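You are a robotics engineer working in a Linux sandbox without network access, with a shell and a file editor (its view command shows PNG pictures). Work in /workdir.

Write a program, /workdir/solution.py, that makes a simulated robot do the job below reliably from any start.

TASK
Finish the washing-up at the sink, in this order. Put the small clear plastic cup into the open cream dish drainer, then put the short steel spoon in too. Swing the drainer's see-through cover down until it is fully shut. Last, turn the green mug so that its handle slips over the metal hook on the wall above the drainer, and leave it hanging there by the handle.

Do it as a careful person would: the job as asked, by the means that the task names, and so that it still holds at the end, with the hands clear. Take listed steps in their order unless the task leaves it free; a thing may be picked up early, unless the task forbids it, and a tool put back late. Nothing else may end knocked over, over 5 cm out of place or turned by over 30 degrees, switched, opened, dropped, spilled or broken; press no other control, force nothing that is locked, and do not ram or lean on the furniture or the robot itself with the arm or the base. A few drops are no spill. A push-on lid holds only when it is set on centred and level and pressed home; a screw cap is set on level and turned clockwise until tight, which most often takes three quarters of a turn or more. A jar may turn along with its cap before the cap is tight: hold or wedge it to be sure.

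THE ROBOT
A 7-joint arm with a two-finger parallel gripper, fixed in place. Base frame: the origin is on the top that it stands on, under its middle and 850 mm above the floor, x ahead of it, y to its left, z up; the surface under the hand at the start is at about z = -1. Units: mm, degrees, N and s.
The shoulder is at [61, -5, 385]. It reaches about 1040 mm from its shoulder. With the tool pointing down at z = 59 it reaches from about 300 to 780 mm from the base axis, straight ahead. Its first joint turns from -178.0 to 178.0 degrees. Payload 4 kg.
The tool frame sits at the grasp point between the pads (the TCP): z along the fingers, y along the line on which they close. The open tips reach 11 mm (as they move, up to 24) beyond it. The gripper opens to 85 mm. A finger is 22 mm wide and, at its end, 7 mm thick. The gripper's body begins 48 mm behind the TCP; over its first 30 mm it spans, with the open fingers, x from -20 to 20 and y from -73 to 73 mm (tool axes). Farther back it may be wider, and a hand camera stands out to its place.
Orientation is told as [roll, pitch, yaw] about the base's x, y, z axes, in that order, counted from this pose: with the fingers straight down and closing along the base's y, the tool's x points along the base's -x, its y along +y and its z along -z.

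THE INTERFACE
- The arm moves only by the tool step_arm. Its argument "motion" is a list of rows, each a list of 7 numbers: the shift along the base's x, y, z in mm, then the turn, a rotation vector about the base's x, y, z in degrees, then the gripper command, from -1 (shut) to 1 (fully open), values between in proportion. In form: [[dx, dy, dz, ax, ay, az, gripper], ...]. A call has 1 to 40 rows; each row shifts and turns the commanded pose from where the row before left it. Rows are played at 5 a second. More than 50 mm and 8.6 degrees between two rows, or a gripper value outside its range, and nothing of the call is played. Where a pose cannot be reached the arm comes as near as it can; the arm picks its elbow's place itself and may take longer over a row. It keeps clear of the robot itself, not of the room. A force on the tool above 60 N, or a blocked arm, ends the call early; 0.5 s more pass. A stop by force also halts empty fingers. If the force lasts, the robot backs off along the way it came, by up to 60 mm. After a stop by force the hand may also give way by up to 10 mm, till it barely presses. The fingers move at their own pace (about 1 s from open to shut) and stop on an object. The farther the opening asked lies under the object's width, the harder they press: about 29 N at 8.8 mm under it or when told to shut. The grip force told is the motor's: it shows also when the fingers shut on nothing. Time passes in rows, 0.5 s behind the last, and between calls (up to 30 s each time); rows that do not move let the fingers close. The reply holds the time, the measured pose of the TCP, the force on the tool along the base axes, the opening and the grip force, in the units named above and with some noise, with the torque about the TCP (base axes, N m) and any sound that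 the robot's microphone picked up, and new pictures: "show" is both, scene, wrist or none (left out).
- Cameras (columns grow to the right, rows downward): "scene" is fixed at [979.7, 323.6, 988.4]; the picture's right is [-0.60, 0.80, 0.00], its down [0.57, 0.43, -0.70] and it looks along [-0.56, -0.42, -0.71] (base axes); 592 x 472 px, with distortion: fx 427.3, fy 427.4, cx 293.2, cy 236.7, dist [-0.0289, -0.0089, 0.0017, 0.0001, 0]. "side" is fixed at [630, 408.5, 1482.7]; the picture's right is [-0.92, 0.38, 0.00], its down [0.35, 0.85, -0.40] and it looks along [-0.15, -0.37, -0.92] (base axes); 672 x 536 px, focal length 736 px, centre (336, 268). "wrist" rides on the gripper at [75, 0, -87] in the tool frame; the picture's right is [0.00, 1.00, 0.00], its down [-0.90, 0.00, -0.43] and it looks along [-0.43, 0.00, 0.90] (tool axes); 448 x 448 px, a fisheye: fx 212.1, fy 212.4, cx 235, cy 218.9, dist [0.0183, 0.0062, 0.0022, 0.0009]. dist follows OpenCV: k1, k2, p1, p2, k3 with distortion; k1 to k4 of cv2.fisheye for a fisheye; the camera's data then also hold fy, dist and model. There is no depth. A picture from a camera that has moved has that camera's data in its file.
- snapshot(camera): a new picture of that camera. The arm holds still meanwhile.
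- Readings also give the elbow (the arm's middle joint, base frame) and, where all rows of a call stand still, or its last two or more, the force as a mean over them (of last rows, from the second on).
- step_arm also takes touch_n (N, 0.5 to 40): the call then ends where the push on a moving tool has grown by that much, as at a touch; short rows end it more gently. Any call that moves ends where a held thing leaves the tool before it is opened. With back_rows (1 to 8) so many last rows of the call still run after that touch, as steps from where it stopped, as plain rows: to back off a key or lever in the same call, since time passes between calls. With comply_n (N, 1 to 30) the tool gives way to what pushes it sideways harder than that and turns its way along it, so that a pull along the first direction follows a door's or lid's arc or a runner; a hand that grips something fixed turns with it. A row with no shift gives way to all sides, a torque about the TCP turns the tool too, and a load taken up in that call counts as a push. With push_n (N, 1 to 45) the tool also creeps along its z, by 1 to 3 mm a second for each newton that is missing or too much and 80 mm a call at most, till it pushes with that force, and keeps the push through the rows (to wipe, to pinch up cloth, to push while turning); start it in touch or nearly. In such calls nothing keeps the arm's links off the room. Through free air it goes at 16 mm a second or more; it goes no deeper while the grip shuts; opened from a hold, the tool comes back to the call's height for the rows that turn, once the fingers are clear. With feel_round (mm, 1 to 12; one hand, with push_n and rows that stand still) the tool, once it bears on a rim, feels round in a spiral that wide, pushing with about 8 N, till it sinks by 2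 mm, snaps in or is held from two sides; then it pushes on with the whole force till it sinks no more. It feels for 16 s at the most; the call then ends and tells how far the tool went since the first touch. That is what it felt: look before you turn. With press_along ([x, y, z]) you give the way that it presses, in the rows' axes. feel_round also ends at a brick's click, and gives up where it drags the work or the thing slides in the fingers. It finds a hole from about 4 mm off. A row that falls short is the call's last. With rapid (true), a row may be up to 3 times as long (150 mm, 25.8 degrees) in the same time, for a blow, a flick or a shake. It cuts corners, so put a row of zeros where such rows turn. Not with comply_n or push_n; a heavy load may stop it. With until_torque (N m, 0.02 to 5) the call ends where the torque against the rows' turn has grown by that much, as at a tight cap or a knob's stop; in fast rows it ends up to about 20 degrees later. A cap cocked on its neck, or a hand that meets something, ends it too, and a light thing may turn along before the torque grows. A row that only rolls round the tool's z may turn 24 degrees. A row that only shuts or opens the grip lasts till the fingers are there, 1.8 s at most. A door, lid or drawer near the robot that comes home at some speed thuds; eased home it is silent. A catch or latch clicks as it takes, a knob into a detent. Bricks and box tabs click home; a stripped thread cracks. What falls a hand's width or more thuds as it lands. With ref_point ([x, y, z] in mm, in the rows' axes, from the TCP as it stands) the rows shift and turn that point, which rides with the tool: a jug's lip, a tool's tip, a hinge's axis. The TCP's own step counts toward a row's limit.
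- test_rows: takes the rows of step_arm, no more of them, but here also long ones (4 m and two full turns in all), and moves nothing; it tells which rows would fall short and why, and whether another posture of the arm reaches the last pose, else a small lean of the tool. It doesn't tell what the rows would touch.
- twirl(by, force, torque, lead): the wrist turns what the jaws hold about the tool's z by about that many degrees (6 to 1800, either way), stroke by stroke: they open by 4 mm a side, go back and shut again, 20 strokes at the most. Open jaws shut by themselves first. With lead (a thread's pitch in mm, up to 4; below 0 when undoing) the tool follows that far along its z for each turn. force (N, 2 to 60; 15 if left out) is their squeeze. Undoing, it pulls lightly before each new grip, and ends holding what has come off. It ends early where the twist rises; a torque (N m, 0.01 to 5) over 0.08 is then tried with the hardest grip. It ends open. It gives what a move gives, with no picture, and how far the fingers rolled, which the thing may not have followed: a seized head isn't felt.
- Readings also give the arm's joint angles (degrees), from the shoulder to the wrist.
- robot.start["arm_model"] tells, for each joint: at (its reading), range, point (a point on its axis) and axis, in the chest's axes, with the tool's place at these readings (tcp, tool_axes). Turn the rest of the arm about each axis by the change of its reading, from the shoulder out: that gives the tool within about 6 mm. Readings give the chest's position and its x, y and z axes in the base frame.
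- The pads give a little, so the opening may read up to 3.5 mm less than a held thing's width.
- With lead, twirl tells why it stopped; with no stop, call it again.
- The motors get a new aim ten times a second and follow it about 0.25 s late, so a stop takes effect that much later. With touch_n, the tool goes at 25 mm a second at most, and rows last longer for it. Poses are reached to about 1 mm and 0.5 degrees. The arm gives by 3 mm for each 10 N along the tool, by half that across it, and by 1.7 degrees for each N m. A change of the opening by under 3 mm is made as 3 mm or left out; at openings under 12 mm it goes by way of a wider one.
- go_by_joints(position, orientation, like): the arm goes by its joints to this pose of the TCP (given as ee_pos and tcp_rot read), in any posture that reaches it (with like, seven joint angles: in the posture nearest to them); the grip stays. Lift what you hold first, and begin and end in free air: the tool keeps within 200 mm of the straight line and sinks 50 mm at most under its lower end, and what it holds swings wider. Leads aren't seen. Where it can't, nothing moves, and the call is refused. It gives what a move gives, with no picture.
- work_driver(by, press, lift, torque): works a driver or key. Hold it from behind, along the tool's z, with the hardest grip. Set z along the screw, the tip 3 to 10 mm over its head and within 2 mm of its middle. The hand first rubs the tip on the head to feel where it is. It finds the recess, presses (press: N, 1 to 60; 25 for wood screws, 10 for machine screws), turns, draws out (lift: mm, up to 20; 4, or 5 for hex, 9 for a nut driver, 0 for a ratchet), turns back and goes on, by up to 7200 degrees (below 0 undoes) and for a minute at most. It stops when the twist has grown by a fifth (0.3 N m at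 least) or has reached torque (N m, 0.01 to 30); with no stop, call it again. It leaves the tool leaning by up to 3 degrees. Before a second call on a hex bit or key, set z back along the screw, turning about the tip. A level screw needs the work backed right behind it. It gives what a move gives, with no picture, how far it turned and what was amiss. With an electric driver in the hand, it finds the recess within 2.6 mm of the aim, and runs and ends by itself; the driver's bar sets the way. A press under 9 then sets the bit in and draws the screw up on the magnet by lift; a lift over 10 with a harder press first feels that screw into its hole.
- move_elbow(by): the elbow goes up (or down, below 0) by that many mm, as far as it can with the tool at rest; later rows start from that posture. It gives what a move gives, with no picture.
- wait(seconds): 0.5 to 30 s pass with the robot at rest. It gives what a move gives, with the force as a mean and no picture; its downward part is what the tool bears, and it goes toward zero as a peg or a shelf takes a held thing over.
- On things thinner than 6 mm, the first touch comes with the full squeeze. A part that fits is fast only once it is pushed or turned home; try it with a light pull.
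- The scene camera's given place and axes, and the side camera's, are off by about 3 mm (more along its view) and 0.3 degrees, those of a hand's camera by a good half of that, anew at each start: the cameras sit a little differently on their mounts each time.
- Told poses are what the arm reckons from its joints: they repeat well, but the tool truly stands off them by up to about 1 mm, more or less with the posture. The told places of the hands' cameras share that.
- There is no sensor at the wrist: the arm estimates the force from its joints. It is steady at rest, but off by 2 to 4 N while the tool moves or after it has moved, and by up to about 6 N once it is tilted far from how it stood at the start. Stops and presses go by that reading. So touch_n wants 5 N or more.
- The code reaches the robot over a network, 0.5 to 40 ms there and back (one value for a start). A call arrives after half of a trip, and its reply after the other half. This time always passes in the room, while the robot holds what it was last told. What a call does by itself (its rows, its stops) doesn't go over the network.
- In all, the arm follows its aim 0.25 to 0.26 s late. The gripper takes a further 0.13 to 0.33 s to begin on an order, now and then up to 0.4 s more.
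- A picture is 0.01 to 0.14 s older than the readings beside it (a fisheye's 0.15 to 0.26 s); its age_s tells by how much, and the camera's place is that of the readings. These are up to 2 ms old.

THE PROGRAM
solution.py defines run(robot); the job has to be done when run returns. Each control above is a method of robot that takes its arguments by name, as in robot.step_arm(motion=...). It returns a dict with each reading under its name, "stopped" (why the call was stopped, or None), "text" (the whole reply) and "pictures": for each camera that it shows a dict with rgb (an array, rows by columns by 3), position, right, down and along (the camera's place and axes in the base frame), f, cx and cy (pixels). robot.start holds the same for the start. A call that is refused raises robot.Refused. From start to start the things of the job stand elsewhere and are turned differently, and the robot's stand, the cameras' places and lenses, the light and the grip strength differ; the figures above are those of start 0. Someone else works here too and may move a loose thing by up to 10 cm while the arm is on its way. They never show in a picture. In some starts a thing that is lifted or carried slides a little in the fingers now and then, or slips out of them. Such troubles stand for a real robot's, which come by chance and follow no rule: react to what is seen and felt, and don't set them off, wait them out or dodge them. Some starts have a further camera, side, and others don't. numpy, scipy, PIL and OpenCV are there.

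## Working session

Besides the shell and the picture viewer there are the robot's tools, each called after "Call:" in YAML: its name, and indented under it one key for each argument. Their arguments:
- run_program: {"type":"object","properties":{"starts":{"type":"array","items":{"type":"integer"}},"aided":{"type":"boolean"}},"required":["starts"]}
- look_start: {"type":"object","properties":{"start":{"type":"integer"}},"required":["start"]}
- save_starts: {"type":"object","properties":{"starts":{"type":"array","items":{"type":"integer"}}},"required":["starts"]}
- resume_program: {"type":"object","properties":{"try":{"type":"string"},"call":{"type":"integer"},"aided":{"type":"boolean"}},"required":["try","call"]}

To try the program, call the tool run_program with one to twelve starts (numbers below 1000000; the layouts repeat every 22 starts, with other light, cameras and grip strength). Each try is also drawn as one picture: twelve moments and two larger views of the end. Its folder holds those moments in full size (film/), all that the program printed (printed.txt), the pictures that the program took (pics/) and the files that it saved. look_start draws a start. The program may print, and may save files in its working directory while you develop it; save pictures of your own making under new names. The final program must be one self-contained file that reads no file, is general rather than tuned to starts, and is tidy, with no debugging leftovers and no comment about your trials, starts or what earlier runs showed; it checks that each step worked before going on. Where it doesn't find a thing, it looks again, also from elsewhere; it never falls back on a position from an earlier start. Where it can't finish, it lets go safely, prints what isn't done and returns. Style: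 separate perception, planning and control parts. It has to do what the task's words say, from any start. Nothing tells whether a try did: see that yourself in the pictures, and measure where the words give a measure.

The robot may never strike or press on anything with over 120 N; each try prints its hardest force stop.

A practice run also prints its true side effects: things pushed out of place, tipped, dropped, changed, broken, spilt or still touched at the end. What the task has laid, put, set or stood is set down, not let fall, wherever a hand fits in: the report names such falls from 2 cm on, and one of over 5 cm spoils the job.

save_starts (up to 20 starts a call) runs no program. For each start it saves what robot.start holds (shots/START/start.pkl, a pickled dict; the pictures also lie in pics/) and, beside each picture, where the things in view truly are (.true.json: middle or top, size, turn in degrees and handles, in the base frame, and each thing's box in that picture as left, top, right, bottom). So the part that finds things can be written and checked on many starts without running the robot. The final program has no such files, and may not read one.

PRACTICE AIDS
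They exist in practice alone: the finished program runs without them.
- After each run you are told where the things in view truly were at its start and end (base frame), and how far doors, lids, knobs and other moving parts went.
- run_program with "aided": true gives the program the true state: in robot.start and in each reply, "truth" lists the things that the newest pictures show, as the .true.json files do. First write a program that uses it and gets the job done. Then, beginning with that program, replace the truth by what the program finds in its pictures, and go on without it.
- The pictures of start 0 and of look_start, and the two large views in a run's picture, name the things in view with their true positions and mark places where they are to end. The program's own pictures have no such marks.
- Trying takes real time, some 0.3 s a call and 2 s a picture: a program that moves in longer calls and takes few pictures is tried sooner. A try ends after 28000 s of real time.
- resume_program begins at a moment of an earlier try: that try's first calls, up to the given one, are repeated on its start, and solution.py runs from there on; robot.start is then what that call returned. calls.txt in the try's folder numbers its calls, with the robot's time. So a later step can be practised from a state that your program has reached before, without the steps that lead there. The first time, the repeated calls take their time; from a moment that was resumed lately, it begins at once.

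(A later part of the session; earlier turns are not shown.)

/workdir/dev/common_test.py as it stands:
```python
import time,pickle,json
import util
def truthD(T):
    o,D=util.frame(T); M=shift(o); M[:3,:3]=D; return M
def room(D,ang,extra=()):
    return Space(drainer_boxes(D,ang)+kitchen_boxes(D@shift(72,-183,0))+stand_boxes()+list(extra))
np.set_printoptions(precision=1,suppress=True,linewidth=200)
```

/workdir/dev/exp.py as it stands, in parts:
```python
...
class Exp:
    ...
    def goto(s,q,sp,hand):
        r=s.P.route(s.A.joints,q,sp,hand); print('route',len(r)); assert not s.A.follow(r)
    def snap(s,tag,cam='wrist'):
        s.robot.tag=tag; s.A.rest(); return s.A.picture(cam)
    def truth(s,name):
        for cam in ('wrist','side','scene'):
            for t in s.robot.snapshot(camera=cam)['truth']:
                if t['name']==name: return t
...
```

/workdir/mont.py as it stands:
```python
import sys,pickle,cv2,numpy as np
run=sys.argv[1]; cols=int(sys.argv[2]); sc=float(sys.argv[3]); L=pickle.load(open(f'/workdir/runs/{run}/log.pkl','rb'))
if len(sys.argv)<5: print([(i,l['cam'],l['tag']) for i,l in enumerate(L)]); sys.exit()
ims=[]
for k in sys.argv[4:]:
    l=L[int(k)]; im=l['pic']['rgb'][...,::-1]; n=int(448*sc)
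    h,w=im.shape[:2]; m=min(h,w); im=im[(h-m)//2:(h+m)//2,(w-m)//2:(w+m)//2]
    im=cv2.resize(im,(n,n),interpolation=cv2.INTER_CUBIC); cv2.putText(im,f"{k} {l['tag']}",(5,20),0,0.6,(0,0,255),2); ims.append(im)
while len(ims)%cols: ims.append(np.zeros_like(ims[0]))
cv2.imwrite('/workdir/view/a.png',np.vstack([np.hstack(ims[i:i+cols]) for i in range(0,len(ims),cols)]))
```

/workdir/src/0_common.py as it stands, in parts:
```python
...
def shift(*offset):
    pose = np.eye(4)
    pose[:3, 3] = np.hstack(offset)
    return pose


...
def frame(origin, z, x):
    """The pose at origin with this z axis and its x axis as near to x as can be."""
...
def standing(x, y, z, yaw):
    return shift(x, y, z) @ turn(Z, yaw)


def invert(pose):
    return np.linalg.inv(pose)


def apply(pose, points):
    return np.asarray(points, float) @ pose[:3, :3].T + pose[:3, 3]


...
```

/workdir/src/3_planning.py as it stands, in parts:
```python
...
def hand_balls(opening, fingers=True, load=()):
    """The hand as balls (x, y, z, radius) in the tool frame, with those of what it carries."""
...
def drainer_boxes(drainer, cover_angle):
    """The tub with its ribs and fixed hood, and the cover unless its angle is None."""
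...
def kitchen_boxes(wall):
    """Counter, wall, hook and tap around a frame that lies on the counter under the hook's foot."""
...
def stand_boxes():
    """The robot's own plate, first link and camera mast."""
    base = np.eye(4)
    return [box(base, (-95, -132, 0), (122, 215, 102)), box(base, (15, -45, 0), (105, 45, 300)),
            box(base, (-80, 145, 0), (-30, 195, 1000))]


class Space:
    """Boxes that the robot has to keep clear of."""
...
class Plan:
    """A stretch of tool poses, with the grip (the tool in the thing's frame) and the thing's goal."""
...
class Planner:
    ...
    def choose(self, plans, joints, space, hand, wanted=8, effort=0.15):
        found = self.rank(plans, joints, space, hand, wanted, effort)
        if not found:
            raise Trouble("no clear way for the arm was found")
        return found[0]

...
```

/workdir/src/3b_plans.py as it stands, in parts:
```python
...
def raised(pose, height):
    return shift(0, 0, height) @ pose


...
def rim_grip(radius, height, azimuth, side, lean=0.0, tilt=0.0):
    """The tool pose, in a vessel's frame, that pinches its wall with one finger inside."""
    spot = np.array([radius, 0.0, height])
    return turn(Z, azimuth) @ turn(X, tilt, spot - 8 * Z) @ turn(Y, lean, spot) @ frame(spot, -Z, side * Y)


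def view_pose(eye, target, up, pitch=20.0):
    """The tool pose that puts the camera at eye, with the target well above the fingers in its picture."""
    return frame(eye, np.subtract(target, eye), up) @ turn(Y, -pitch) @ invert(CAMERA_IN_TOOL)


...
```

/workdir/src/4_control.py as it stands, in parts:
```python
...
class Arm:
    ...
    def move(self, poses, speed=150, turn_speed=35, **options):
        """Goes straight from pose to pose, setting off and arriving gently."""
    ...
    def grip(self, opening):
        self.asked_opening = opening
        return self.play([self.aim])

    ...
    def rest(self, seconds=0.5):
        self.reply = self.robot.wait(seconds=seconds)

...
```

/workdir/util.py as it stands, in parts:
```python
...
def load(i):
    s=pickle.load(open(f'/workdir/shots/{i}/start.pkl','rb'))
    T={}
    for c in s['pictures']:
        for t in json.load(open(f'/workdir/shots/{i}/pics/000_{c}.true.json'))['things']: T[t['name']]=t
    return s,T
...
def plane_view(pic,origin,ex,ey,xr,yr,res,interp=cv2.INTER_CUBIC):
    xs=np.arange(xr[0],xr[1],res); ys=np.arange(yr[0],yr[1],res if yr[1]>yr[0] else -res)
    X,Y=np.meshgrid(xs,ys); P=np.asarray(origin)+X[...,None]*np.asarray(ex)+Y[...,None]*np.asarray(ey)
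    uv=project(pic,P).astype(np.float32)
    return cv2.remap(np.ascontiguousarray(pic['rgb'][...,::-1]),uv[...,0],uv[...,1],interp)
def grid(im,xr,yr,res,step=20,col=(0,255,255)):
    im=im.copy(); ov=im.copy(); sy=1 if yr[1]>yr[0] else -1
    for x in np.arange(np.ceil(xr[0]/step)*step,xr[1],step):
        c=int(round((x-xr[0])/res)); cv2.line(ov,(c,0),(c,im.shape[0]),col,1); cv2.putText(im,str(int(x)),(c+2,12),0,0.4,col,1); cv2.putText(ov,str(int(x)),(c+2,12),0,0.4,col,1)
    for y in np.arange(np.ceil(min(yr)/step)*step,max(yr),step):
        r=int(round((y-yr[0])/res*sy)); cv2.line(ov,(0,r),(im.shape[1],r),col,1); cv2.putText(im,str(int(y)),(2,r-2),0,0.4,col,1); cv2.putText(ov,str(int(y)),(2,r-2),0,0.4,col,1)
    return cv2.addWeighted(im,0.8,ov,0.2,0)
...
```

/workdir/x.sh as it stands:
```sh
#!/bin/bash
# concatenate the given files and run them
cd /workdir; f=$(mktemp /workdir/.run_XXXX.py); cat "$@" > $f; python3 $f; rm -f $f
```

```bash
cd /workdir; cat > dev/t9.py <<'EOF'
def toolpose(l):
    pose=shift(l['ee']); pose[:3,:3]=Rotation.from_euler('xyz',l['rot'],degrees=True).as_matrix()@np.diag([-1.,1,-1]); return pose
for run in ['012_start1']+[f'013_start{i}' for i in (0,2,3,4,5,6)]:
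    L=pickle.load(open(f'runs/{run}/log.pkl','rb')); print(run)
    for i,l in enumerate(L):
        for key,name in (('cup','clear plastic cup'),('spoon','short steel spoon'),('mug','enamel mug')):
            tags={'cup':('cuplifted','cupover'),'spoon':('spoonlifted','spoonover'),'mug':('muggrip','muglifted','prehang','above','in','swung')}[key]
            if l['tag'] in tags and l['cam']=='wrist':
                for t in l['truth']:
                    if t['name']==name: print('  ',i,l['tag'],l['w'],apply(invert(toolpose(l)),t['centre']),t['yaw'],t['tilt'])
EOF
./x.sh src/0_common.py src/1_shapes.py src/3_planning.py dev/common_test.py dev/t9.py; python3 mont.py 013_start0 1 1 | tr -d "'" | sed 's/, wrist//g; s/([0-9]*, s[a-z]*, [a-z0-9]*),//g'
```

```text
012_start1
   5 cuplifted 7.2 [ 8.5 25.4 39.5] 69.0 4
   6 cupover 7.2 [ 8.4 25.9 39.9] 69.0 4
   11 spoonlifted 14.8 [-2.8  0.1 21.7] 45.0 4
   12 spoonover 14.8 [-3.2 -0.1 21.9] -20.0 4
   32 muggrip 4.0 [17.3 30.  32.9] -41.0 1
   33 muglifted 4.0 [17.2 29.7 32.8] -40.0 1
   34 prehang 4.0 [17.2 29.7 33.3] -63.0 63
   37 above 4.0 [17.1 29.8 32.7] -63.0 63
   38 in 2.9 [16.8 28.9 32.3] -62.0 63
   39 swung 2.9 [17.2 28.4 32.3] -17.0 63
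013_start0
   4 cuplifted 7.1 [ 8.1 25.5 39.8] -92.0 3
   15 cuplifted 7.6 [ 7.7 25.7 39.6] -119.0 3
   16 cupover 7.6 [ 6.6 26.2 39.8] -88.0 5
   51 muggrip 8.5 [  7.1 -45.5  34. ] 94.0 0
   52 muglifted 8.1 [  7.1 -45.2  34.3] 94.0 1
   53 prehang 7.6 [  9.9 -45.9  34.7] -119.0 44
   56 above 7.6 [ 10.3 -45.9  34.8] -119.0 44
013_start2
   4 cuplifted 6.8 [ 7.3 26.3 39.1] 50.0 4
   5 cupover 6.8 [ 8.6 26.7 39.4] -10.0 4
   10 spoonlifted 14.8 [-2.9  0.4 21.9] 45.0 4
   11 spoonover 14.8 [-3.4 -0.4 21.9] -21.0 4
   32 muggrip 3.6 [17.3 28.3 32.5] -40.0 1
   33 muglifted 3.6 [17.4 28.6 32.9] -40.0 1
   34 prehang 3.6 [17.4 28.5 34. ] -62.0 63
   37 above 3.6 [17.3 28.2 33.6] -62.0 63
   38 in 3.2 [16.7 28.1 33.8] -62.0 64
   39 swung 3.2 [17.6 28.  33.3] -19.0 63
013_start3
   4 cuplifted 7.7 [ 8.1 25.6 39.2] 23.0 3
   5 cupover 7.7 [ 7.8 25.9 38.9] -6.0 3
   10 spoonlifted 14.7 [-2.6  0.2 21.5] 0.0 4
   11 spoonover 14.7 [-3.1 -0.  22.7] -65.0 4
   32 muggrip 6.1 [-10.8 -42.8  36.2] -86.0 0
   33 muglifted 6.1 [-10.  -43.4  35.9] -86.0 0
   34 prehang 6.1 [-10.  -42.9  36. ] -114.0 48
   37 above 6.1 [-10.  -42.9  35.6] -114.0 48
   38 in 6.1 [-10.9 -42.7  35.5] -115.0 48
   39 swung 6.1 [ -9.9 -42.5  36. ] -65.0 48
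013_start4
   4 cuplifted 7.5 [ 7.6 26.3 39.5] -159.0 3
   5 cupover 7.5 [ 7.7 26.6 39.3] 111.0 3
   10 spoonlifted 15.2 [ 1.4 -1.  26.1] 46.0 4
   11 spoonover 14.8 [ 1.  -0.2 26.9] -9.0 3
   32 muggrip 3.2 [17.4 28.3 32.9] -51.0 1
   33 muglifted 3.2 [17.6 28.  33.3] -51.0 2
   34 prehang 3.2 [18.  28.6 33.2] -62.0 63
   37 above 3.2 [17.5 28.  33.1] -62.0 63
   38 in 3.2 [17.9 28.4 33.1] -62.0 64
   39 swung 3.2 [17.9 29.  33.7] -18.0 63
013_start5
   16 cuplifted 7.2 [ 7.9 25.7 39.3] -78.0 3
   17 cupover 6.8 [ 8.8 25.3 39.3] -78.0 3
   22 spoonlifted 14.8 [ 2.3 -0.1 26.7] 45.0 4
   23 spoonover 14.8 [ 3.7  0.  25.5] -10.0 9
   44 muggrip 8.0 [11.9 34.9 35.5] -44.0 0
   45 muglifted 8.0 [12.9 35.1 36.8] -43.0 2
   46 prehang 7.5 [14.9 34.3 35.7] -72.0 49
   49 above 7.2 [15.  34.  36.2] -72.0 49
   50 in 7.2 [14.8 34.3 36.4] -72.0 49
   51 swung 7.2 [14.9 34.8 35.4] -21.0 54
013_start6
   4 cuplifted 7.6 [ 7.3 26.4 40.4] 88.0 3
   5 cupover 7.2 [ 6.2 25.9 40.4] 27.0 5
   17 spoonlifted 15.1 [ 1.8 -0.9 26.9] 53.0 4
   18 spoonover 14.8 [ 2.3 -0.3 26.2] -10.0 3
   40 muggrip 7.6 [11.9 45.9 32.9] -44.0 1
   41 muglifted 7.6 [11.4 45.8 34.3] -44.0 2
   42 prehang 6.8 [13.5 44.3 36.1] -61.0 55
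   45 above 6.8 [14.2 44.2 35.7] -61.0 56
   46 in 6.8 [15.2 44.  35.2] -61.0 56
   47 swung 6.8 [14.2 44.8 33.7] -14.0 58
[(0, survey),   (3, cuphover), (4, cuplifted), (5, trouble),   (8, trouble2),   (11, survey),   (14, cuphover), (15, cuplifted), (16, cupover), (17, cupleft),   (20, spoonhover), (21, trouble),   (24, trouble2),   (27, spoonhover), (28, trouble),   (31, trouble2),   (34, drainer),   (37, tabhover), (38, tabhover), (39, tableft),   (42, shut), (43, hook1),   (46, hook2), (47, mugview),   (50, mughover), (51, muggrip), (52, muglifted), (53, prehang),   (56, above), (57, trouble),   (60, trouble2),   (63, hook1),   (66, hook2), (67, mugview),  (69, side, mugview)]
```

```bash
cd /workdir; python3 mont.py 013_start0 4 0.9 20 21 27 28 50 51 53 56 57 58 47 43
```

```text
(no output)
```

View /workdir/view/a.png

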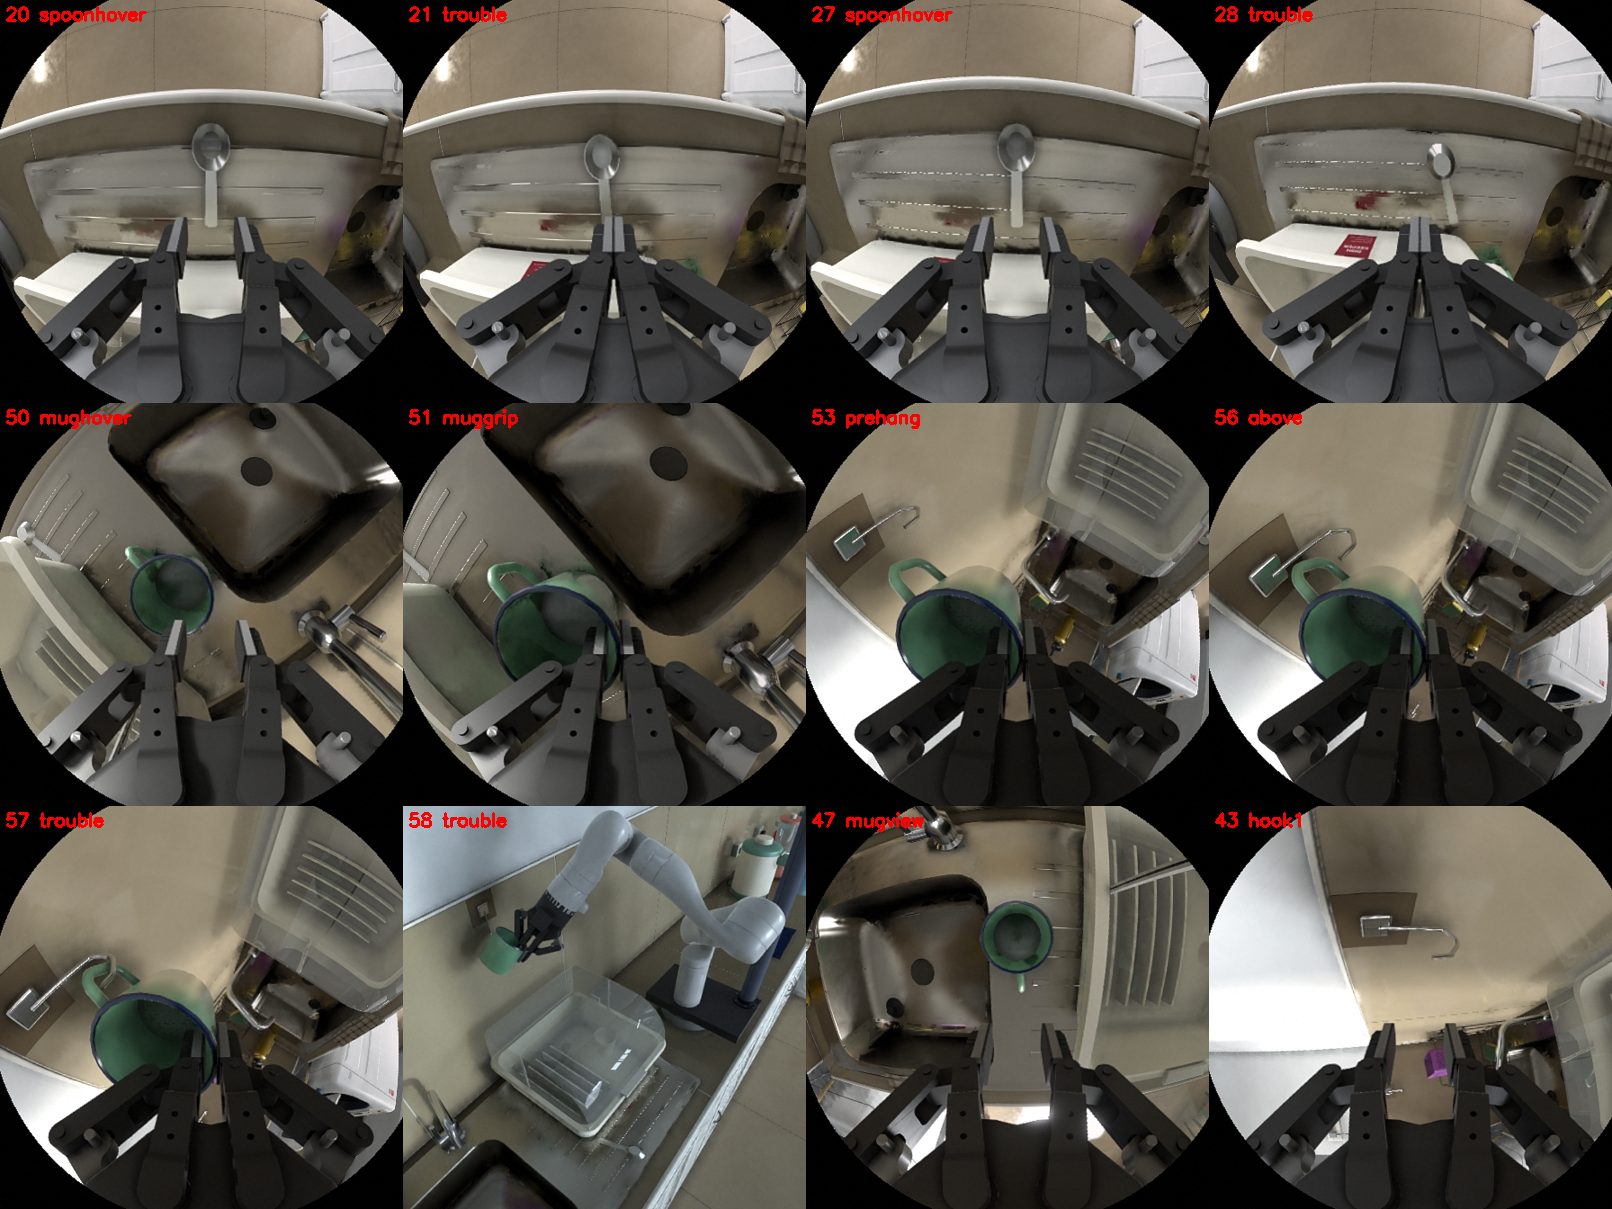

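```bash
cd /workdir; python3 - <<'EOF'
import pickle
for r in ('013_start0','013_start2','013_start6'):
    L=pickle.load(open(f'runs/{r}/log.pkl','rb')); print(r,[(l['n'],l['tag']) for l in L if l['cam']=='wrist'][:22])
EOF
cat > dev/models.py <<'EOF'
import pickle,sys
s=pickle.load(open(f'/workdir/shots/{sys.argv[1]}/start.pkl','rb')); print('MODEL=',repr(s['arm_model']))
EOF
python3 dev/models.py 2 > dev/model.py
cat > dev/e9.py <<'EOF'
def job(E):
    A,P,robot=E.A,E.P,E.robot; robot.verbose=False
    D=standing(492.5,112.5,0,45); Wl=D@shift(72,-175,0); S=D@standing(92,311,3,90); home=A.pose; q0=A.joints
    sp=Space(drainer_boxes(D,112)+kitchen_boxes(Wl)+stand_boxes()); h=hand_balls(32)
    A.asked_opening=32
    for eye in ((0,150,75),(0,190,60)):
        try: plan=P.choose([Plan([view_pose(apply(S,eye),apply(S,(0,0,5)),-Z,p)],abs(p)) for p in (0,-10,-20,10)]+[Plan([view_pose(apply(S,eye),apply(S,(0,0,5)),u,p)],abs(p)) for p in (0,-10,20,10) for u in (S[:3,0],-S[:3,0],Z)],A.joints,sp,h)
        except Trouble: print('none'); continue
        E.goto(plan.joints,sp,h); E.snap('side')
    E.goto(q0,sp,h)
    for along,up,opening in ((-8,0.0,24),(-8,1.0,24),(32,0.5,56)):
        t=E.truth('short steel spoon'); S=standing(t['centre'][0],t['centre'][1],3,t['yaw']+90)
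        pick=S@frame((along,0,24),-Z,home[:3,0]@S[:3,:3]*[1,0,0]); A.grip(opening)
        A.move([raised(pick,40),raised(pick,8)],80); A.move([raised(pick,-8)],10,touch_n=5); A.rest(); z=A.pose[2,3]; print('touch',z,A.force,A.aim[2,3]); A.move([raised(A.pose,up)],15); print(A.pose[2,3],A.force); A.grip(0); print('grip',A.opening,A.pose[2,3],A.force); low=A.aim
        print(A.move([raised(low,25)],60)); A.rest(3); E.snap('held'); t=E.truth('short steel spoon'); print('in hand',apply(invert(A.pose),t['centre']),t['tilt'],A.opening)
        A.move([raised(low,8)],60); A.move([raised(low,-5)],10,touch_n=5); A.grip(opening); A.move([raised(low,40)],80)
EOF
cat src/0_common.py src/1_shapes.py src/3_planning.py src/3b_plans.py src/4_control.py dev/spy.py dev/exp.py dev/model.py dev/e9.py | python3 -c "
import sys,re
s=sys.stdin.read(); a=s.index('def rim_grip(radius,height,lean,side)'); b=s.index('def viewpoint'); print(s[:a]+s[b:])" > solution.py
```

```text
013_start0 [(4, 'survey'), (12, 'cuphover'), (18, 'cuplifted'), (21, 'trouble'), (26, 'trouble2'), (34, 'survey'), (42, 'cuphover'), (48, 'cuplifted'), (52, 'cupover'), (57, 'cupleft'), (64, 'spoonhover'), (72, 'trouble'), (77, 'trouble2'), (85, 'spoonhover'), (93, 'trouble'), (98, 'trouble2'), (107, 'drainer'), (115, 'tabhover'), (121, 'tabhover'), (125, 'tableft'), (132, 'shut'), (137, 'hook1')]
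013_start2 [(6, 'survey'), (12, 'cuphover'), (18, 'cuplifted'), (24, 'cupover'), (29, 'cupleft'), (38, 'spoonhover'), (46, 'spoonlifted'), (50, 'spoonover'), (55, 'spoonleft'), (62, 'drainer'), (69, 'tabhover'), (75, 'tabhover'), (79, 'tableft'), (86, 'shut'), (91, 'hook1'), (97, 'hook2'), (102, 'mugview'), (108, 'mughover'), (113, 'muggrip'), (116, 'muglifted'), (122, 'prehang'), (127, 'above')]
013_start6 [(4, 'survey'), (11, 'cuphover'), (17, 'cuplifted'), (22, 'cupover'), (27, 'cupleft'), (34, 'spoonhover'), (42, 'trouble'), (47, 'trouble2'), (55, 'spoonhover'), (63, 'spoonlifted'), (67, 'spoonover'), (72, 'spoonleft'), (78, 'drainer'), (87, 'tabhover'), (93, 'tabhover'), (96, 'tabhover'), (100, 'tableft'), (106, 'shut'), (112, 'hook1'), (118, 'hook2'), (122, 'mugview'), (128, 'mughover')]
```

Call:
resume_program:
  try: "013_start2"
  call: 37
  aided: true

```text
start 2: the program ran to its end; ended at 143 s after 55 calls; force stops 0; side effects: none; picture: runs/014_start2/film.png
truly, at the start (base frame, mm): clear plastic cup middle [409.0, 448.0, 44.0], turned 48.0 degrees; dish drainer top [372.0, 106.0, 18.0], turned -45.0 degrees; short steel spoon middle [337.0, 398.0, 7.0], turned 45.0 degrees; drainer cover middle [488.0, 117.0, 421.0], turned to 112.0 degrees (shut 0.0, open 112.0); enamel mug middle [633.0, 329.0, 42.0], turned -45.0 degrees; drainer wall hook top [649.0, 58.0, 486.0], turned -135.0 degrees; covered dish drainer middle [471.0, 134.0, 140.0], turned -45.0 degrees
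truly, at the end (base frame, mm): clear plastic cup middle [385.0, 63.0, 58.0], turned -13.0 degrees; dish drainer top [372.0, 106.0, 18.0], turned -45.0 degrees; short steel spoon middle [338.0, 400.0, 7.0], turned 46.0 degrees; drainer cover middle [488.0, 117.0, 421.0], turned to 112.0 degrees (shut 0.0, open 112.0); enamel mug middle [633.0, 329.0, 42.0], turned -45.0 degrees; drainer wall hook top [649.0, 58.0, 486.0], turned -135.0 degrees; covered dish drainer middle [471.0, 134.0, 140.0], turned -45.0 degrees; grey sink rag middle [544.0, 721.0, -20.0], its own corners [[443.0, 651.0, -80.0], [506.0, 592.0, 2.0], [671.0, 761.0, 2.0], [609.0, 816.0, -83.0]], 57% lying open
truly, parts that move: drainer cover turns from 0 (shut) to 112 (open) degrees: 112 at the start, 112 to 112 on the way, 112 at the end
route 4
none
route 3
touch 26.9 [2.1 0.  1.3] 26.9
26.9 [ 1.9 -0.1  1.2]
grip 14.8 27.2 [0.7 0.8 2.9]
None
in hand [ 7.5  0.3 20.9] 4 14.8
touch 26.8 [-0.2  0.7  0.3] 26.8
28.1 [-0.6  1.2 -0.1]
grip 14.8 28.1 [-0.4  1.2 -0.3]
None
in hand [ 8.8  0.2 20.7] 4 14.8
touch 22.8 [1.  1.7 0.7] 22.9
22.8 [ 1.8  1.9 -0.2]
grip 39.5 25.5 [ 0.  -1.   8.3]
None
in hand [-31.6   1.2  19.1] 4 39.5
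```

```bash
cd /workdir; cat > dev/t6.py <<'EOF'
L=pickle.load(open('runs/014_start2/log.pkl','rb'))
D=standing(492.5,112.5,0,45); S=D@standing(92,311,0,90)
out=[]
for l in L:
    if l['tag']=='side' and len(out)<2:
        print(apply(invert(S),l['pic']['position']))
        im=util.plane_view(l['pic'],S[:3,3],S[:3,0],Z,(-75,75),(35,-15),0.1); out.append(util.grid(im,(-75,75),(35,-15),0.1,5))
L=pickle.load(open('runs/013_start2/log.pkl','rb')); l=[l for l in L if l['tag']=='spoonover'][0]; t=[t for t in l['truth'] if 'spoon' in t['name']][0]
L=pickle.load(open('runs/013_start2/log.pkl','rb')); l=[l for l in L if l['tag']=='spoonhover'][0]
out.append(util.grid(util.plane_view(l['pic'],S[:3,3]+[0,0,10],S[:3,0],S[:3,1],(-75,75),(25,-25),0.1),(-75,75),(25,-25),0.1,5))
cv2.imwrite('view/a.png',np.vstack(out))
EOF
./x.sh src/0_common.py src/1_shapes.py src/3_planning.py dev/common_test.py dev/t6.py
```

```text
[  1.  150.1  78. ]
[ 80.5  -0.2 214.1]
```

View /workdir/view/a.png

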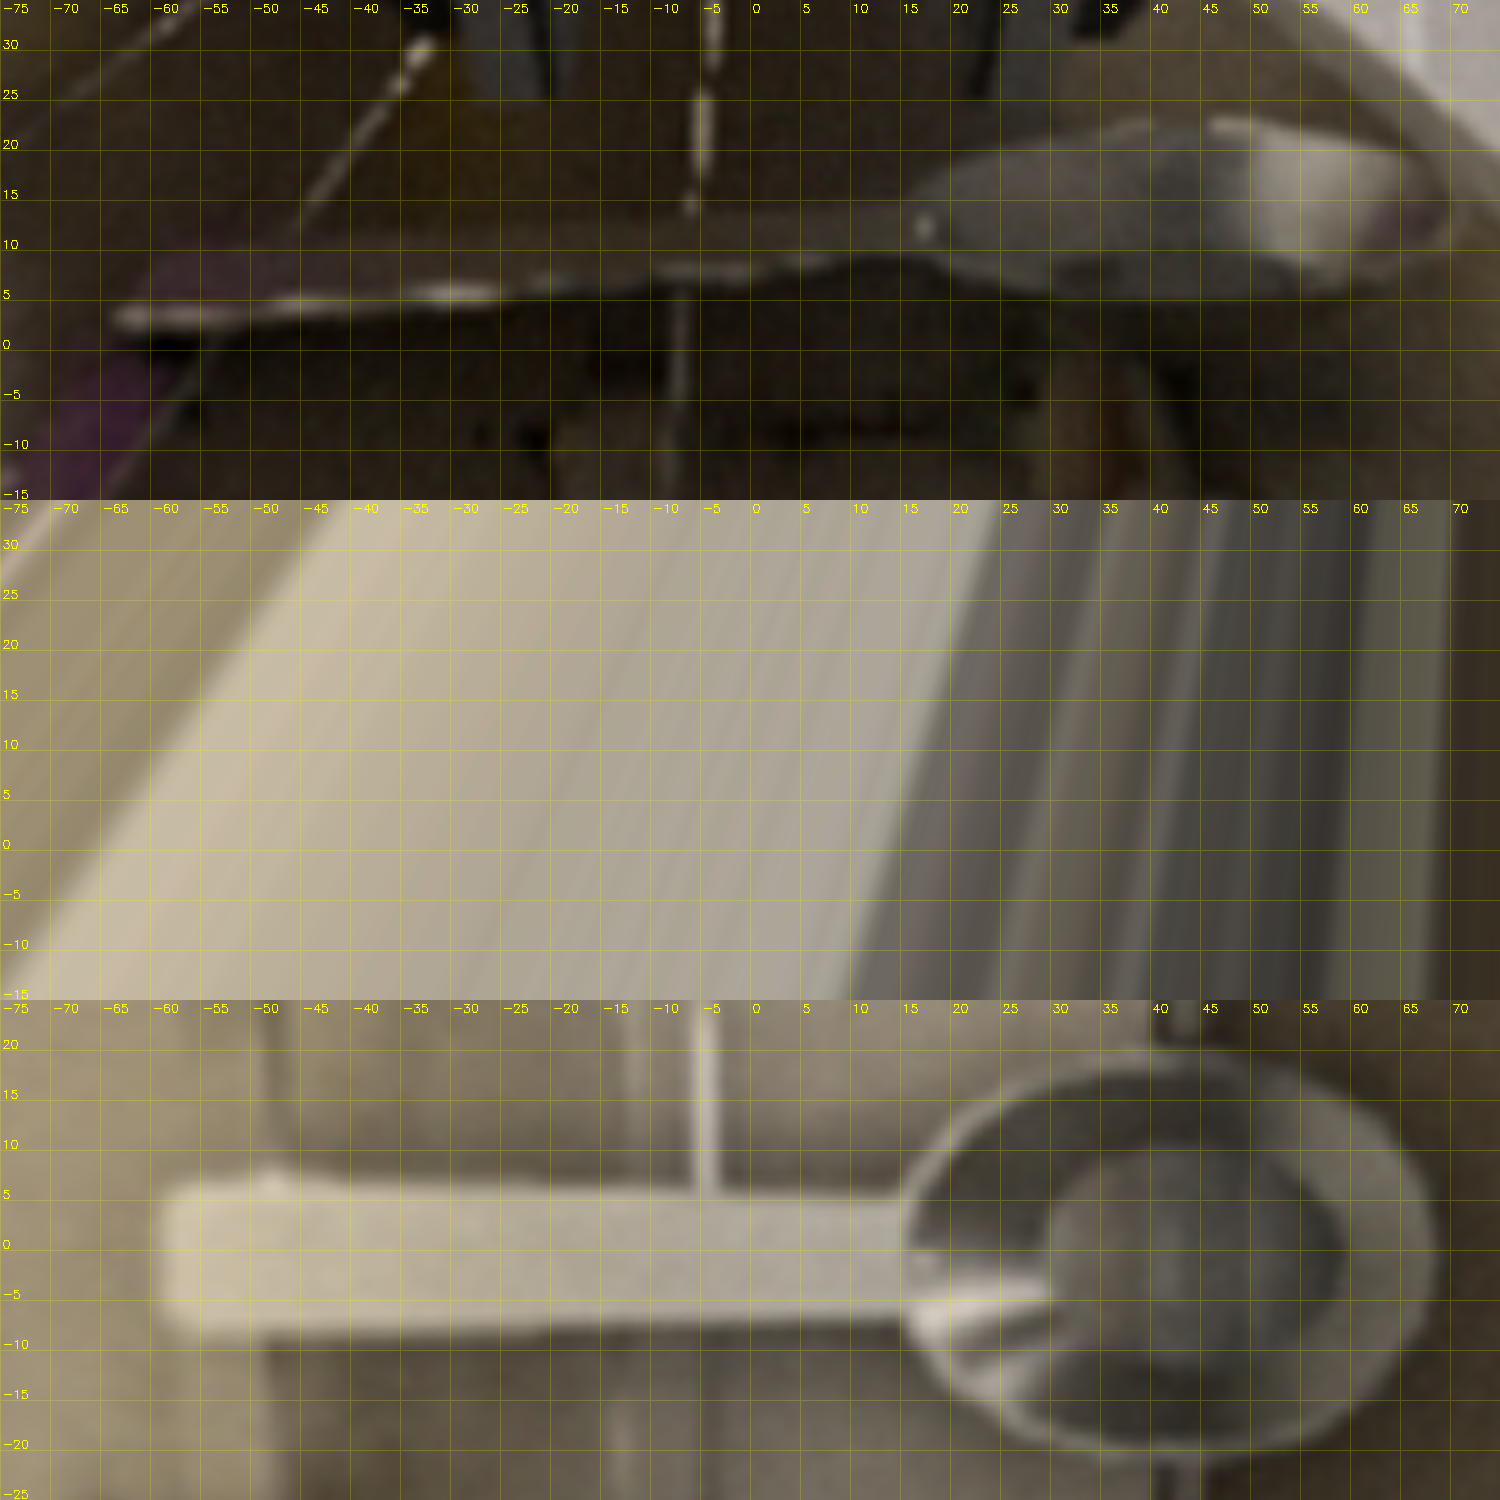

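```bash
cd /workdir; python3 dev/models.py 0 > dev/model.py
cat > dev/e9.py <<'EOF'
def job(E):
    A,P,robot=E.A,E.P,E.robot; robot.verbose=False; home=A.pose
    A.asked_opening=32
    def tr(): return [t for t in A.reply['truth'] if 'spoon' in t['name']][0]
    for along,up,opening in ((2,0.0,26),(2,0.0,26),(38,1.5,54),(2,0.0,26)):
        t=E.truth('short steel spoon'); print(t); S=standing(t['centre'][0],t['centre'][1],3,t['yaw']+90)
        if t['tilt']>90: print('flipped')
        pick=S@frame((along,0,24),-Z,home[:3,0]@S[:3,:3]*[1,0,0]); A.grip(opening)
        A.move([raised(pick,40),raised(pick,8)],80); A.move([raised(pick,-8)],10,touch_n=5); A.move([raised(A.pose,up)],15); A.grip(0); print('grip',A.opening,A.pose[2,3],A.force,A.reply['time_s']); low=A.aim
        stop=None
        for k,(h,y) in enumerate(((30,0),(60,0),(100,0),(150,0),(150,-20),(150,20),(150,-20),(100,0),(50,0),(8,0))):
            stop=A.move([shift(y,0,h)@low],120); t=tr(); print('  ',h,A.reply['time_s'],apply(invert(A.pose),t['centre']),t['tilt'],A.opening,A.reply['grasp_force'],stop)
            if stop: break
        if not stop: A.move([raised(low,-5)],10,touch_n=5)
        A.grip(opening); A.move([raised(low,60)],80); A.rest(1)
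EOF
cat > mk.sh <<'EOF'
cat src/0_common.py src/1_shapes.py src/3_planning.py src/3b_plans.py src/4_control.py dev/spy.py dev/exp.py dev/model.py $1 | python3 -c "
import sys,re
s=sys.stdin.read(); a=s.index('def rim_grip(radius,height,lean,side)'); b=s.index('def viewpoint'); print(s[:a]+s[b:])" > solution.py
EOF
bash mk.sh dev/e9.py
```

```text
(no output)
```

Call:
resume_program:
  try: "013_start0"
  call: 64
  aided: true

```text
start 0: the program ran to its end; ended at 172 s after 64 calls; force stops 0; side effects: none; picture: runs/015_start0/film.png
truly, at the start (base frame, mm): clear plastic cup middle [729.0, 51.0, 44.0], turned -93.0 degrees; dish drainer top [388.0, -88.0, 18.0], turned -90.0 degrees; short steel spoon middle [570.0, 143.0, 7.0], turned 0.0 degrees; drainer cover middle [478.0, -163.0, 421.0], turned to 112.0 degrees (shut 0.0, open 112.0); enamel mug middle [743.0, -105.0, 42.0], turned 95.0 degrees; drainer wall hook top [550.0, -318.0, 486.0], turned -180.0 degrees
truly, at the end (base frame, mm): clear plastic cup middle [365.0, -132.0, 58.0], turned -99.0 degrees; dish drainer top [388.0, -94.0, 18.0], turned -91.0 degrees; short steel spoon middle [528.0, 113.0, 9.0], turned 167.0 degrees; drainer cover middle [477.0, -170.0, 421.0], turned to 111.9 degrees (shut 0.0, open 112.0); enamel mug middle [743.0, -105.0, 42.0], turned 95.0 degrees; drainer wall hook top [550.0, -318.0, 486.0], turned -180.0 degrees; covered dish drainer middle [477.0, -145.0, 140.0], turned -91.0 degrees; grey sink rag middle [944.0, 226.0, -20.0], its own corners [[824.0, 247.0, -80.0], [826.0, 160.0, 2.0], [1063.0, 164.0, 2.0], [1058.0, 247.0, -83.0]], 57% lying open
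truly, parts that move: drainer cover turns from 0 (shut) to 112 (open) degrees: 112 at the start, 111.8 to 112 on the way, 111.9 at the end; kitchen tap lever turns from 0 (shut) to 80 (open) degrees: 0 at the start, 0 to 0 on the way, 0 at the end
0.0, 143.0, 7.0], 'size': [40.0, 127.0, 11.0], 'yaw': 0.0, 'tilt': 4, 'foot_top_z': [-3.0, 17.0]}
grip 14.7 27.3 [0.9 0.8 0.8] 100.7
   30 101.6 [-1.8  0.2 20.8] 4 14.7 28.6 None
# 8 step_ 2 t 102.8 [570.6, 144.4, 87.2] F [1.3, 0.4, -1.6] w 0.0 22.4 q [52, 78, 78, 90, -78, 78, 126]  ['stopped in row 2: the held thing left the tool; the commanded pose is ']
   60 102.8 [25.6  5.8 82.2] 4 0.0 22.4 stopped in row 2: the held thing left the tool; the commanded pose is now the measured one
{'name': 'short steel spoon', 'centre': [575.0, 169.0, 4.0], 'size': [40.0, 127.0, 11.0], 'yaw': 17.0, 'tilt': 2, 'foot_top_z': [-3.0, 11.0]}
grip 14.7 27.6 [-1.5  0.8 -1.1] 113.0
   30 114.0 [-1.9  0.2 23.2] 2 14.7 29.0 None
   60 114.9 [-1.2 -0.2 23.8] 2 14.7 28.6 None
   100 115.8 [-1.7 -0.  23.3] 2 14.7 29.3 None
# 21 step_ 5 t 117.2 [574.6, 170.9, 174.1] F [0.6, 0.3, -1.6] w 0.0 22.8 q [55, 70, 82, 86, -69, 84, 136]  ['heard: thud', 'stopped in row 5: the held thing left the tool; the commanded pose is ']
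   150 117.2 [-41.9 -63.  164.8] 180 0.0 22.8 stopped in row 5: the held thing left the tool; the commanded pose is now the measured one
{'name': 'short steel spoon', 'centre': [528.0, 113.0, 9.0], 'size': [40.0, 127.0, 11.0], 'yaw': 167.0, 'tilt': 180, 'foot_top_z': [3.0, 14.0]}
flipped
grip 0.0 46.6 [-0.1  1.1 -1.7] 129.4
   30 130.4 [37.9 -0.1 68.5] 180 0.0 21.1 None
   60 131.3 [38.7 -0.2 98.2] 180 0.0 21.7 None
   100 132.2 [ 38.2  -0.5 137.9] 180 0.0 21.3 None
   150 133.7 [ 37.6  -1.  188.1] 180 0.0 21.3 None
   150 134.5 [ 42.8  18.  188.3] 180 0.0 21.7 None
   150 135.4 [ 33.9 -19.2 187.5] 180 0.0 21.4 None
   150 136.3 [ 42.3  18.7 188.2] 180 0.0 21.4 None
   100 137.8 [ 38.6   0.2 137.4] 180 0.0 21.3 None
   50 139.3 [38.7 -0.4 87.9] 180 0.0 21.4 None
   8 140.4 [38.5  0.4 45.7] 180 0.0 21.4 None
{'name': 'short steel spoon', 'centre': [528.0, 113.0, 9.0], 'size': [40.0, 127.0, 11.0], 'yaw': 167.0, 'tilt': 180, 'foot_top_z': [3.0, 14.0]}
flipped
grip 15.2 27.5 [-0.7  1.5  1.5] 154.5
   30 155.5 [ 3.2  0.6 18.6] 180 15.2 28.6 None
   60 156.4 [ 3.1  0.5 19.2] 180 15.2 29.1 None
   100 157.3 [ 2.6 -0.3 19.3] 180 15.2 28.8 None
   150 158.8 [ 3.3  0.3 19.4] 176 14.7 28.5 None
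   150 159.6 [ 3.2  0.2 20. ] 176 14.7 29.3 None
   150 160.5 [ 3.   0.2 20.2] 176 14.7 28.7 None
   150 161.4 [ 3.6 -0.4 19.8] 176 14.7 29.0 None
   100 162.9 [ 2.7  0.6 20.1] 175 14.7 28.8 None
   50 164.5 [ 3.3  0.5 19.7] 175 14.7 29.1 None
   8 165.4 [ 3.4  0.6 20. ] 175 14.7 29.3 None
```

```bash
cd /workdir; cat runs/015_start0/printed.txt | cut -c1-220
```

```text
{'name': 'short steel spoon', 'centre': [570.0, 143.0, 7.0], 'size': [40.0, 127.0, 11.0], 'yaw': 0.0, 'tilt': 4, 'foot_top_z': [-3.0, 17.0]}
grip 14.7 27.3 [0.9 0.8 0.8] 100.7
   30 101.6 [-1.8  0.2 20.8] 4 14.7 28.6 None
# 8 step_ 2 t 102.8 [570.6, 144.4, 87.2] F [1.3, 0.4, -1.6] w 0.0 22.4 q [52, 78, 78, 90, -78, 78, 126]  ['stopped in row 2: the held thing left the tool; the commanded pose is ']
   60 102.8 [25.6  5.8 82.2] 4 0.0 22.4 stopped in row 2: the held thing left the tool; the commanded pose is now the measured one
{'name': 'short steel spoon', 'centre': [575.0, 169.0, 4.0], 'size': [40.0, 127.0, 11.0], 'yaw': 17.0, 'tilt': 2, 'foot_top_z': [-3.0, 11.0]}
grip 14.7 27.6 [-1.5  0.8 -1.1] 113.0
   30 114.0 [-1.9  0.2 23.2] 2 14.7 29.0 None
   60 114.9 [-1.2 -0.2 23.8] 2 14.7 28.6 None
   100 115.8 [-1.7 -0.  23.3] 2 14.7 29.3 None
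# 21 step_ 5 t 117.2 [574.6, 170.9, 174.1] F [0.6, 0.3, -1.6] w 0.0 22.8 q [55, 70, 82, 86, -69, 84, 136]  ['heard: thud', 'stopped in row 5: the held thing left the tool; the commanded pose is ']
   150 117.2 [-41.9 -63.  164.8] 180 0.0 22.8 stopped in row 5: the held thing left the tool; the commanded pose is now the measured one
{'name': 'short steel spoon', 'centre': [528.0, 113.0, 9.0], 'size': [40.0, 127.0, 11.0], 'yaw': 167.0, 'tilt': 180, 'foot_top_z': [3.0, 14.0]}
flipped
grip 0.0 46.6 [-0.1  1.1 -1.7] 129.4
   30 130.4 [37.9 -0.1 68.5] 180 0.0 21.1 None
   60 131.3 [38.7 -0.2 98.2] 180 0.0 21.7 None
   100 132.2 [ 38.2  -0.5 137.9] 180 0.0 21.3 None
   150 133.7 [ 37.6  -1.  188.1] 180 0.0 21.3 None
   150 134.5 [ 42.8  18.  188.3] 180 0.0 21.7 None
   150 135.4 [ 33.9 -19.2 187.5] 180 0.0 21.4 None
   150 136.3 [ 42.3  18.7 188.2] 180 0.0 21.4 None
   100 137.8 [ 38.6   0.2 137.4] 180 0.0 21.3 None
   50 139.3 [38.7 -0.4 87.9] 180 0.0 21.4 None
   8 140.4 [38.5  0.4 45.7] 180 0.0 21.4 None
{'name': 'short steel spoon', 'centre': [528.0, 113.0, 9.0], 'size': [40.0, 127.0, 11.0], 'yaw': 167.0, 'tilt': 180, 'foot_top_z': [3.0, 14.0]}
flipped
grip 15.2 27.5 [-0.7  1.5  1.5] 154.5
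   30 155.5 [ 3.2  0.6 18.6] 180 15.2 28.6 None
   60 156.4 [ 3.1  0.5 19.2] 180 15.2 29.1 None
   100 157.3 [ 2.6 -0.3 19.3] 180 15.2 28.8 None
   150 158.8 [ 3.3  0.3 19.4] 176 14.7 28.5 None
   150 159.6 [ 3.2  0.2 20. ] 176 14.7 29.3 None
   150 160.5 [ 3.   0.2 20.2] 176 14.7 28.7 None
   150 161.4 [ 3.6 -0.4 19.8] 176 14.7 29.0 None
   100 162.9 [ 2.7  0.6 20.1] 175 14.7 28.8 None
   50 164.5 [ 3.3  0.5 19.7] 175 14.7 29.1 None
   8 165.4 [ 3.4  0.6 20. ] 175 14.7 29.3 None
```

```bash
cd /workdir; cat > dev/e9.py <<'EOF'
def job(E):
    A,P,robot=E.A,E.P,E.robot; robot.verbose=False; home=A.pose
    A.asked_opening=32; E.truth('short steel spoon')
    def tr(): return [t for t in A.reply['truth'] if 'spoon' in t['name']][0]
    for along,up,opening in ((39,1.5,52),)*3+((2,0,26),)*4:
        t=E.truth('short steel spoon'); S=standing(t['centre'][0],t['centre'][1],3,t['yaw']+(90 if t['tilt']<90 else -90)); print(t['centre'],t['yaw'],t['tilt'])
        if t['centre'][1]<125: break
        pick=S@frame((along,0,24),-Z,home[:3,0]@S[:3,:3]*[1,0,0]); A.grip(opening)
        A.move([raised(pick,40),raised(pick,8)],80); A.move([raised(pick,-8)],10,touch_n=5); A.move([raised(A.pose,up)],15); A.grip(0); print('grip',A.opening,A.pose[2,3],A.force,A.reply['time_s']); low=A.aim
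        stop=None; last=None
        for k,(h,y) in enumerate(((30,0),(50,0))+((50,-30),(50,30))*5+((8,0),)):
            stop=A.move([shift(y,0,h)@low],150); t=tr(); print('  ',h,A.reply['time_s'],apply(invert(A.pose),t['centre']),t['tilt'],A.opening,A.reply['grasp_force'],bool(stop))
            if stop: break
        if not stop: A.move([raised(low,-5)],10,touch_n=5)
        A.grip(opening); A.move([raised(low,60)],80); A.rest(1)
EOF
bash mk.sh dev/e9.py
```

```text
(no output)
```

Call:
resume_program:
  try: "013_start0"
  call: 64
  aided: true

```text
start 0: the program ran to its end; ended at 290 s after 162 calls; force stops 0; side effects: none; picture: runs/016_start0/film.png
truly, at the start (base frame, mm): clear plastic cup middle [729.0, 51.0, 44.0], turned -93.0 degrees; dish drainer top [388.0, -88.0, 18.0], turned -90.0 degrees; short steel spoon middle [570.0, 143.0, 7.0], turned 0.0 degrees; drainer cover middle [478.0, -163.0, 421.0], turned to 112.0 degrees (shut 0.0, open 112.0); enamel mug middle [743.0, -105.0, 42.0], turned 95.0 degrees; drainer wall hook top [550.0, -318.0, 486.0], turned -180.0 degrees
truly, at the end (base frame, mm): clear plastic cup middle [366.0, -127.0, 58.0], turned -98.0 degrees; dish drainer top [388.0, -88.0, 18.0], turned -90.0 degrees; short steel spoon middle [564.0, 140.0, 7.0], turned -6.0 degrees; drainer cover middle [478.0, -163.0, 421.0], turned to 112.0 degrees (shut 0.0, open 112.0); enamel mug middle [743.0, -105.0, 42.0], turned 95.0 degrees; drainer wall hook top [550.0, -318.0, 486.0], turned -180.0 degrees; covered dish drainer middle [478.0, -138.0, 140.0], turned -90.0 degrees; grey sink rag middle [944.0, 226.0, -20.0], its own corners [[824.0, 247.0, -80.0], [826.0, 160.0, 2.0], [1063.0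, 164.0, 2.0], [1058.0, 247.0, -83.0]], 57% lying open
truly, parts that move: drainer cover turns from 0 (shut) to 112 (open) degrees: 112 at the start, 112 to 112 on the way, 112 at the end
 28.9 False
   50 191.5 [-0.6 -0.  20.2] 4 14.7 28.3 False
   50 192.6 [-1.2 -0.3 20.9] 4 14.7 28.4 False
   50 193.6 [-0.9 -0.2 21.1] 4 14.7 28.6 False
   50 194.6 [-1.3  0.8 21.1] 4 14.7 28.6 False
   50 195.5 [-1.3  0.2 20.2] 4 14.7 29.2 False
   50 196.4 [-1.6 -0.1 21. ] 1 14.7 28.4 False
   50 197.3 [-1.4 -0.  21.4] 1 14.7 28.8 False
   50 198.4 [-0.9  0.2 21.3] 1 14.7 28.5 False
   50 199.3 [-1.5  0.6 21.5] 1 14.7 28.8 False
   8 200.2 [-1.3  0.6 21.5] 2 14.7 29.0 False
[565.0, 142.0, 7.0] -6.0 4
grip 14.7 27.5 [0.8 0.  3.4] 212.1
   30 212.9 [-2.4  0.3 20.4] 4 14.7 28.4 False
   50 213.6 [-2.6  0.7 21. ] 4 14.7 29.1 False
   50 214.3 [-2.4  0.6 20.4] 4 14.7 28.6 False
   50 215.2 [-2.5  0.5 20.2] 4 14.7 28.5 False
   50 216.3 [-1.7  0.2 20.5] 4 14.7 28.8 False
   50 217.2 [-2.   0.4 20.4] 4 14.7 28.3 False
   50 218.2 [-2.   0.5 20.5] 4 14.7 28.8 False
   50 219.1 [-1.9 -0.3 20.3] 4 14.7 28.4 False
   50 220.2 [-2.5 -0.1 20.9] 4 14.7 28.8 False
   50 221.1 [-2.   0.  21.1] 1 14.7 28.8 False
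   50 222.2 [-2.7 -0.  21.4] 1 14.7 28.9 False
   50 223.1 [-2.   0.  21.3] 1 14.7 29.0 False
   8 224.0 [-2.9 -0.3 21.7] 1 14.7 28.8 False
[565.0, 141.0, 7.0] -6.0 4
grip 14.7 27.4 [-0.3  0.6  0.5] 236.4
   30 237.2 [-2.   0.3 21.2] 2 14.7 28.7 False
   50 237.9 [-1.4 -0.1 21.2] 2 14.7 29.0 False
   50 238.6 [-1.2  0.3 21. ] 2 14.7 29.0 False
   50 239.5 [-1.8 -0.1 21.4] 2 14.7 28.8 False
   50 241.2 [-1.7  0.2 20.7] 2 14.7 28.8 False
   50 242.9 [-2.1  0.1 21. ] 2 14.7 28.8 False
   50 244.6 [-1.8  0.1 20.8] 2 14.7 28.5 False
   50 246.2 [-1.7 -0.3 21.5] 2 14.7 28.9 False
   50 247.9 [-1.9  0.7 20.8] 2 14.7 28.7 False
   50 249.6 [-2.   0.1 20.6] 2 14.7 29.3 False
   50 251.3 [-1.6  0.1 20.5] 2 14.7 29.0 False
   50 252.9 [-1.5 -0.3 20.8] 2 14.7 28.6 False
   8 253.9 [-1.3 -0.  21.5] 2 14.7 28.4 False
[565.0, 140.0, 7.0] -6.0 4
grip 14.7 27.5 [0.1 0.4 0.4] 266.3
   30 267.1 [-2.4  0.3 20.6] 4 14.7 28.6 False
   50 268.0 [-2.4 -0.1 21.4] 4 14.7 29.4 False
   50 268.8 [-2.1  0.1 21.1] 4 14.7 28.1 False
   50 269.7 [-3.2 -0.2 20.5] 4 14.7 28.6 False
   50 271.4 [-2.4  0.3 20.7] 4 14.7 28.1 False
   50 273.0 [-2.9  0.2 20.4] 4 14.7 28.8 False
   50 274.7 [-2.9  0.4 20.5] 4 14.7 28.1 False
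   50 276.4 [-2.8  0.2 20.7] 4 14.7 29.0 False
   50 278.1 [-2.2  0.1 20.9] 4 14.7 29.0 False
   50 279.7 [-2.5  0.1 20.6] 4 14.7 28.7 False
   50 281.4 [-2.6  0.4 21.1] 4 14.7 29.1 False
   50 283.1 [-2.6 -0.  20.7] 4 14.7 28.7 False
   8 284.0 [-2.3 -0.2 21. ] 4 14.7 28.5 False
```

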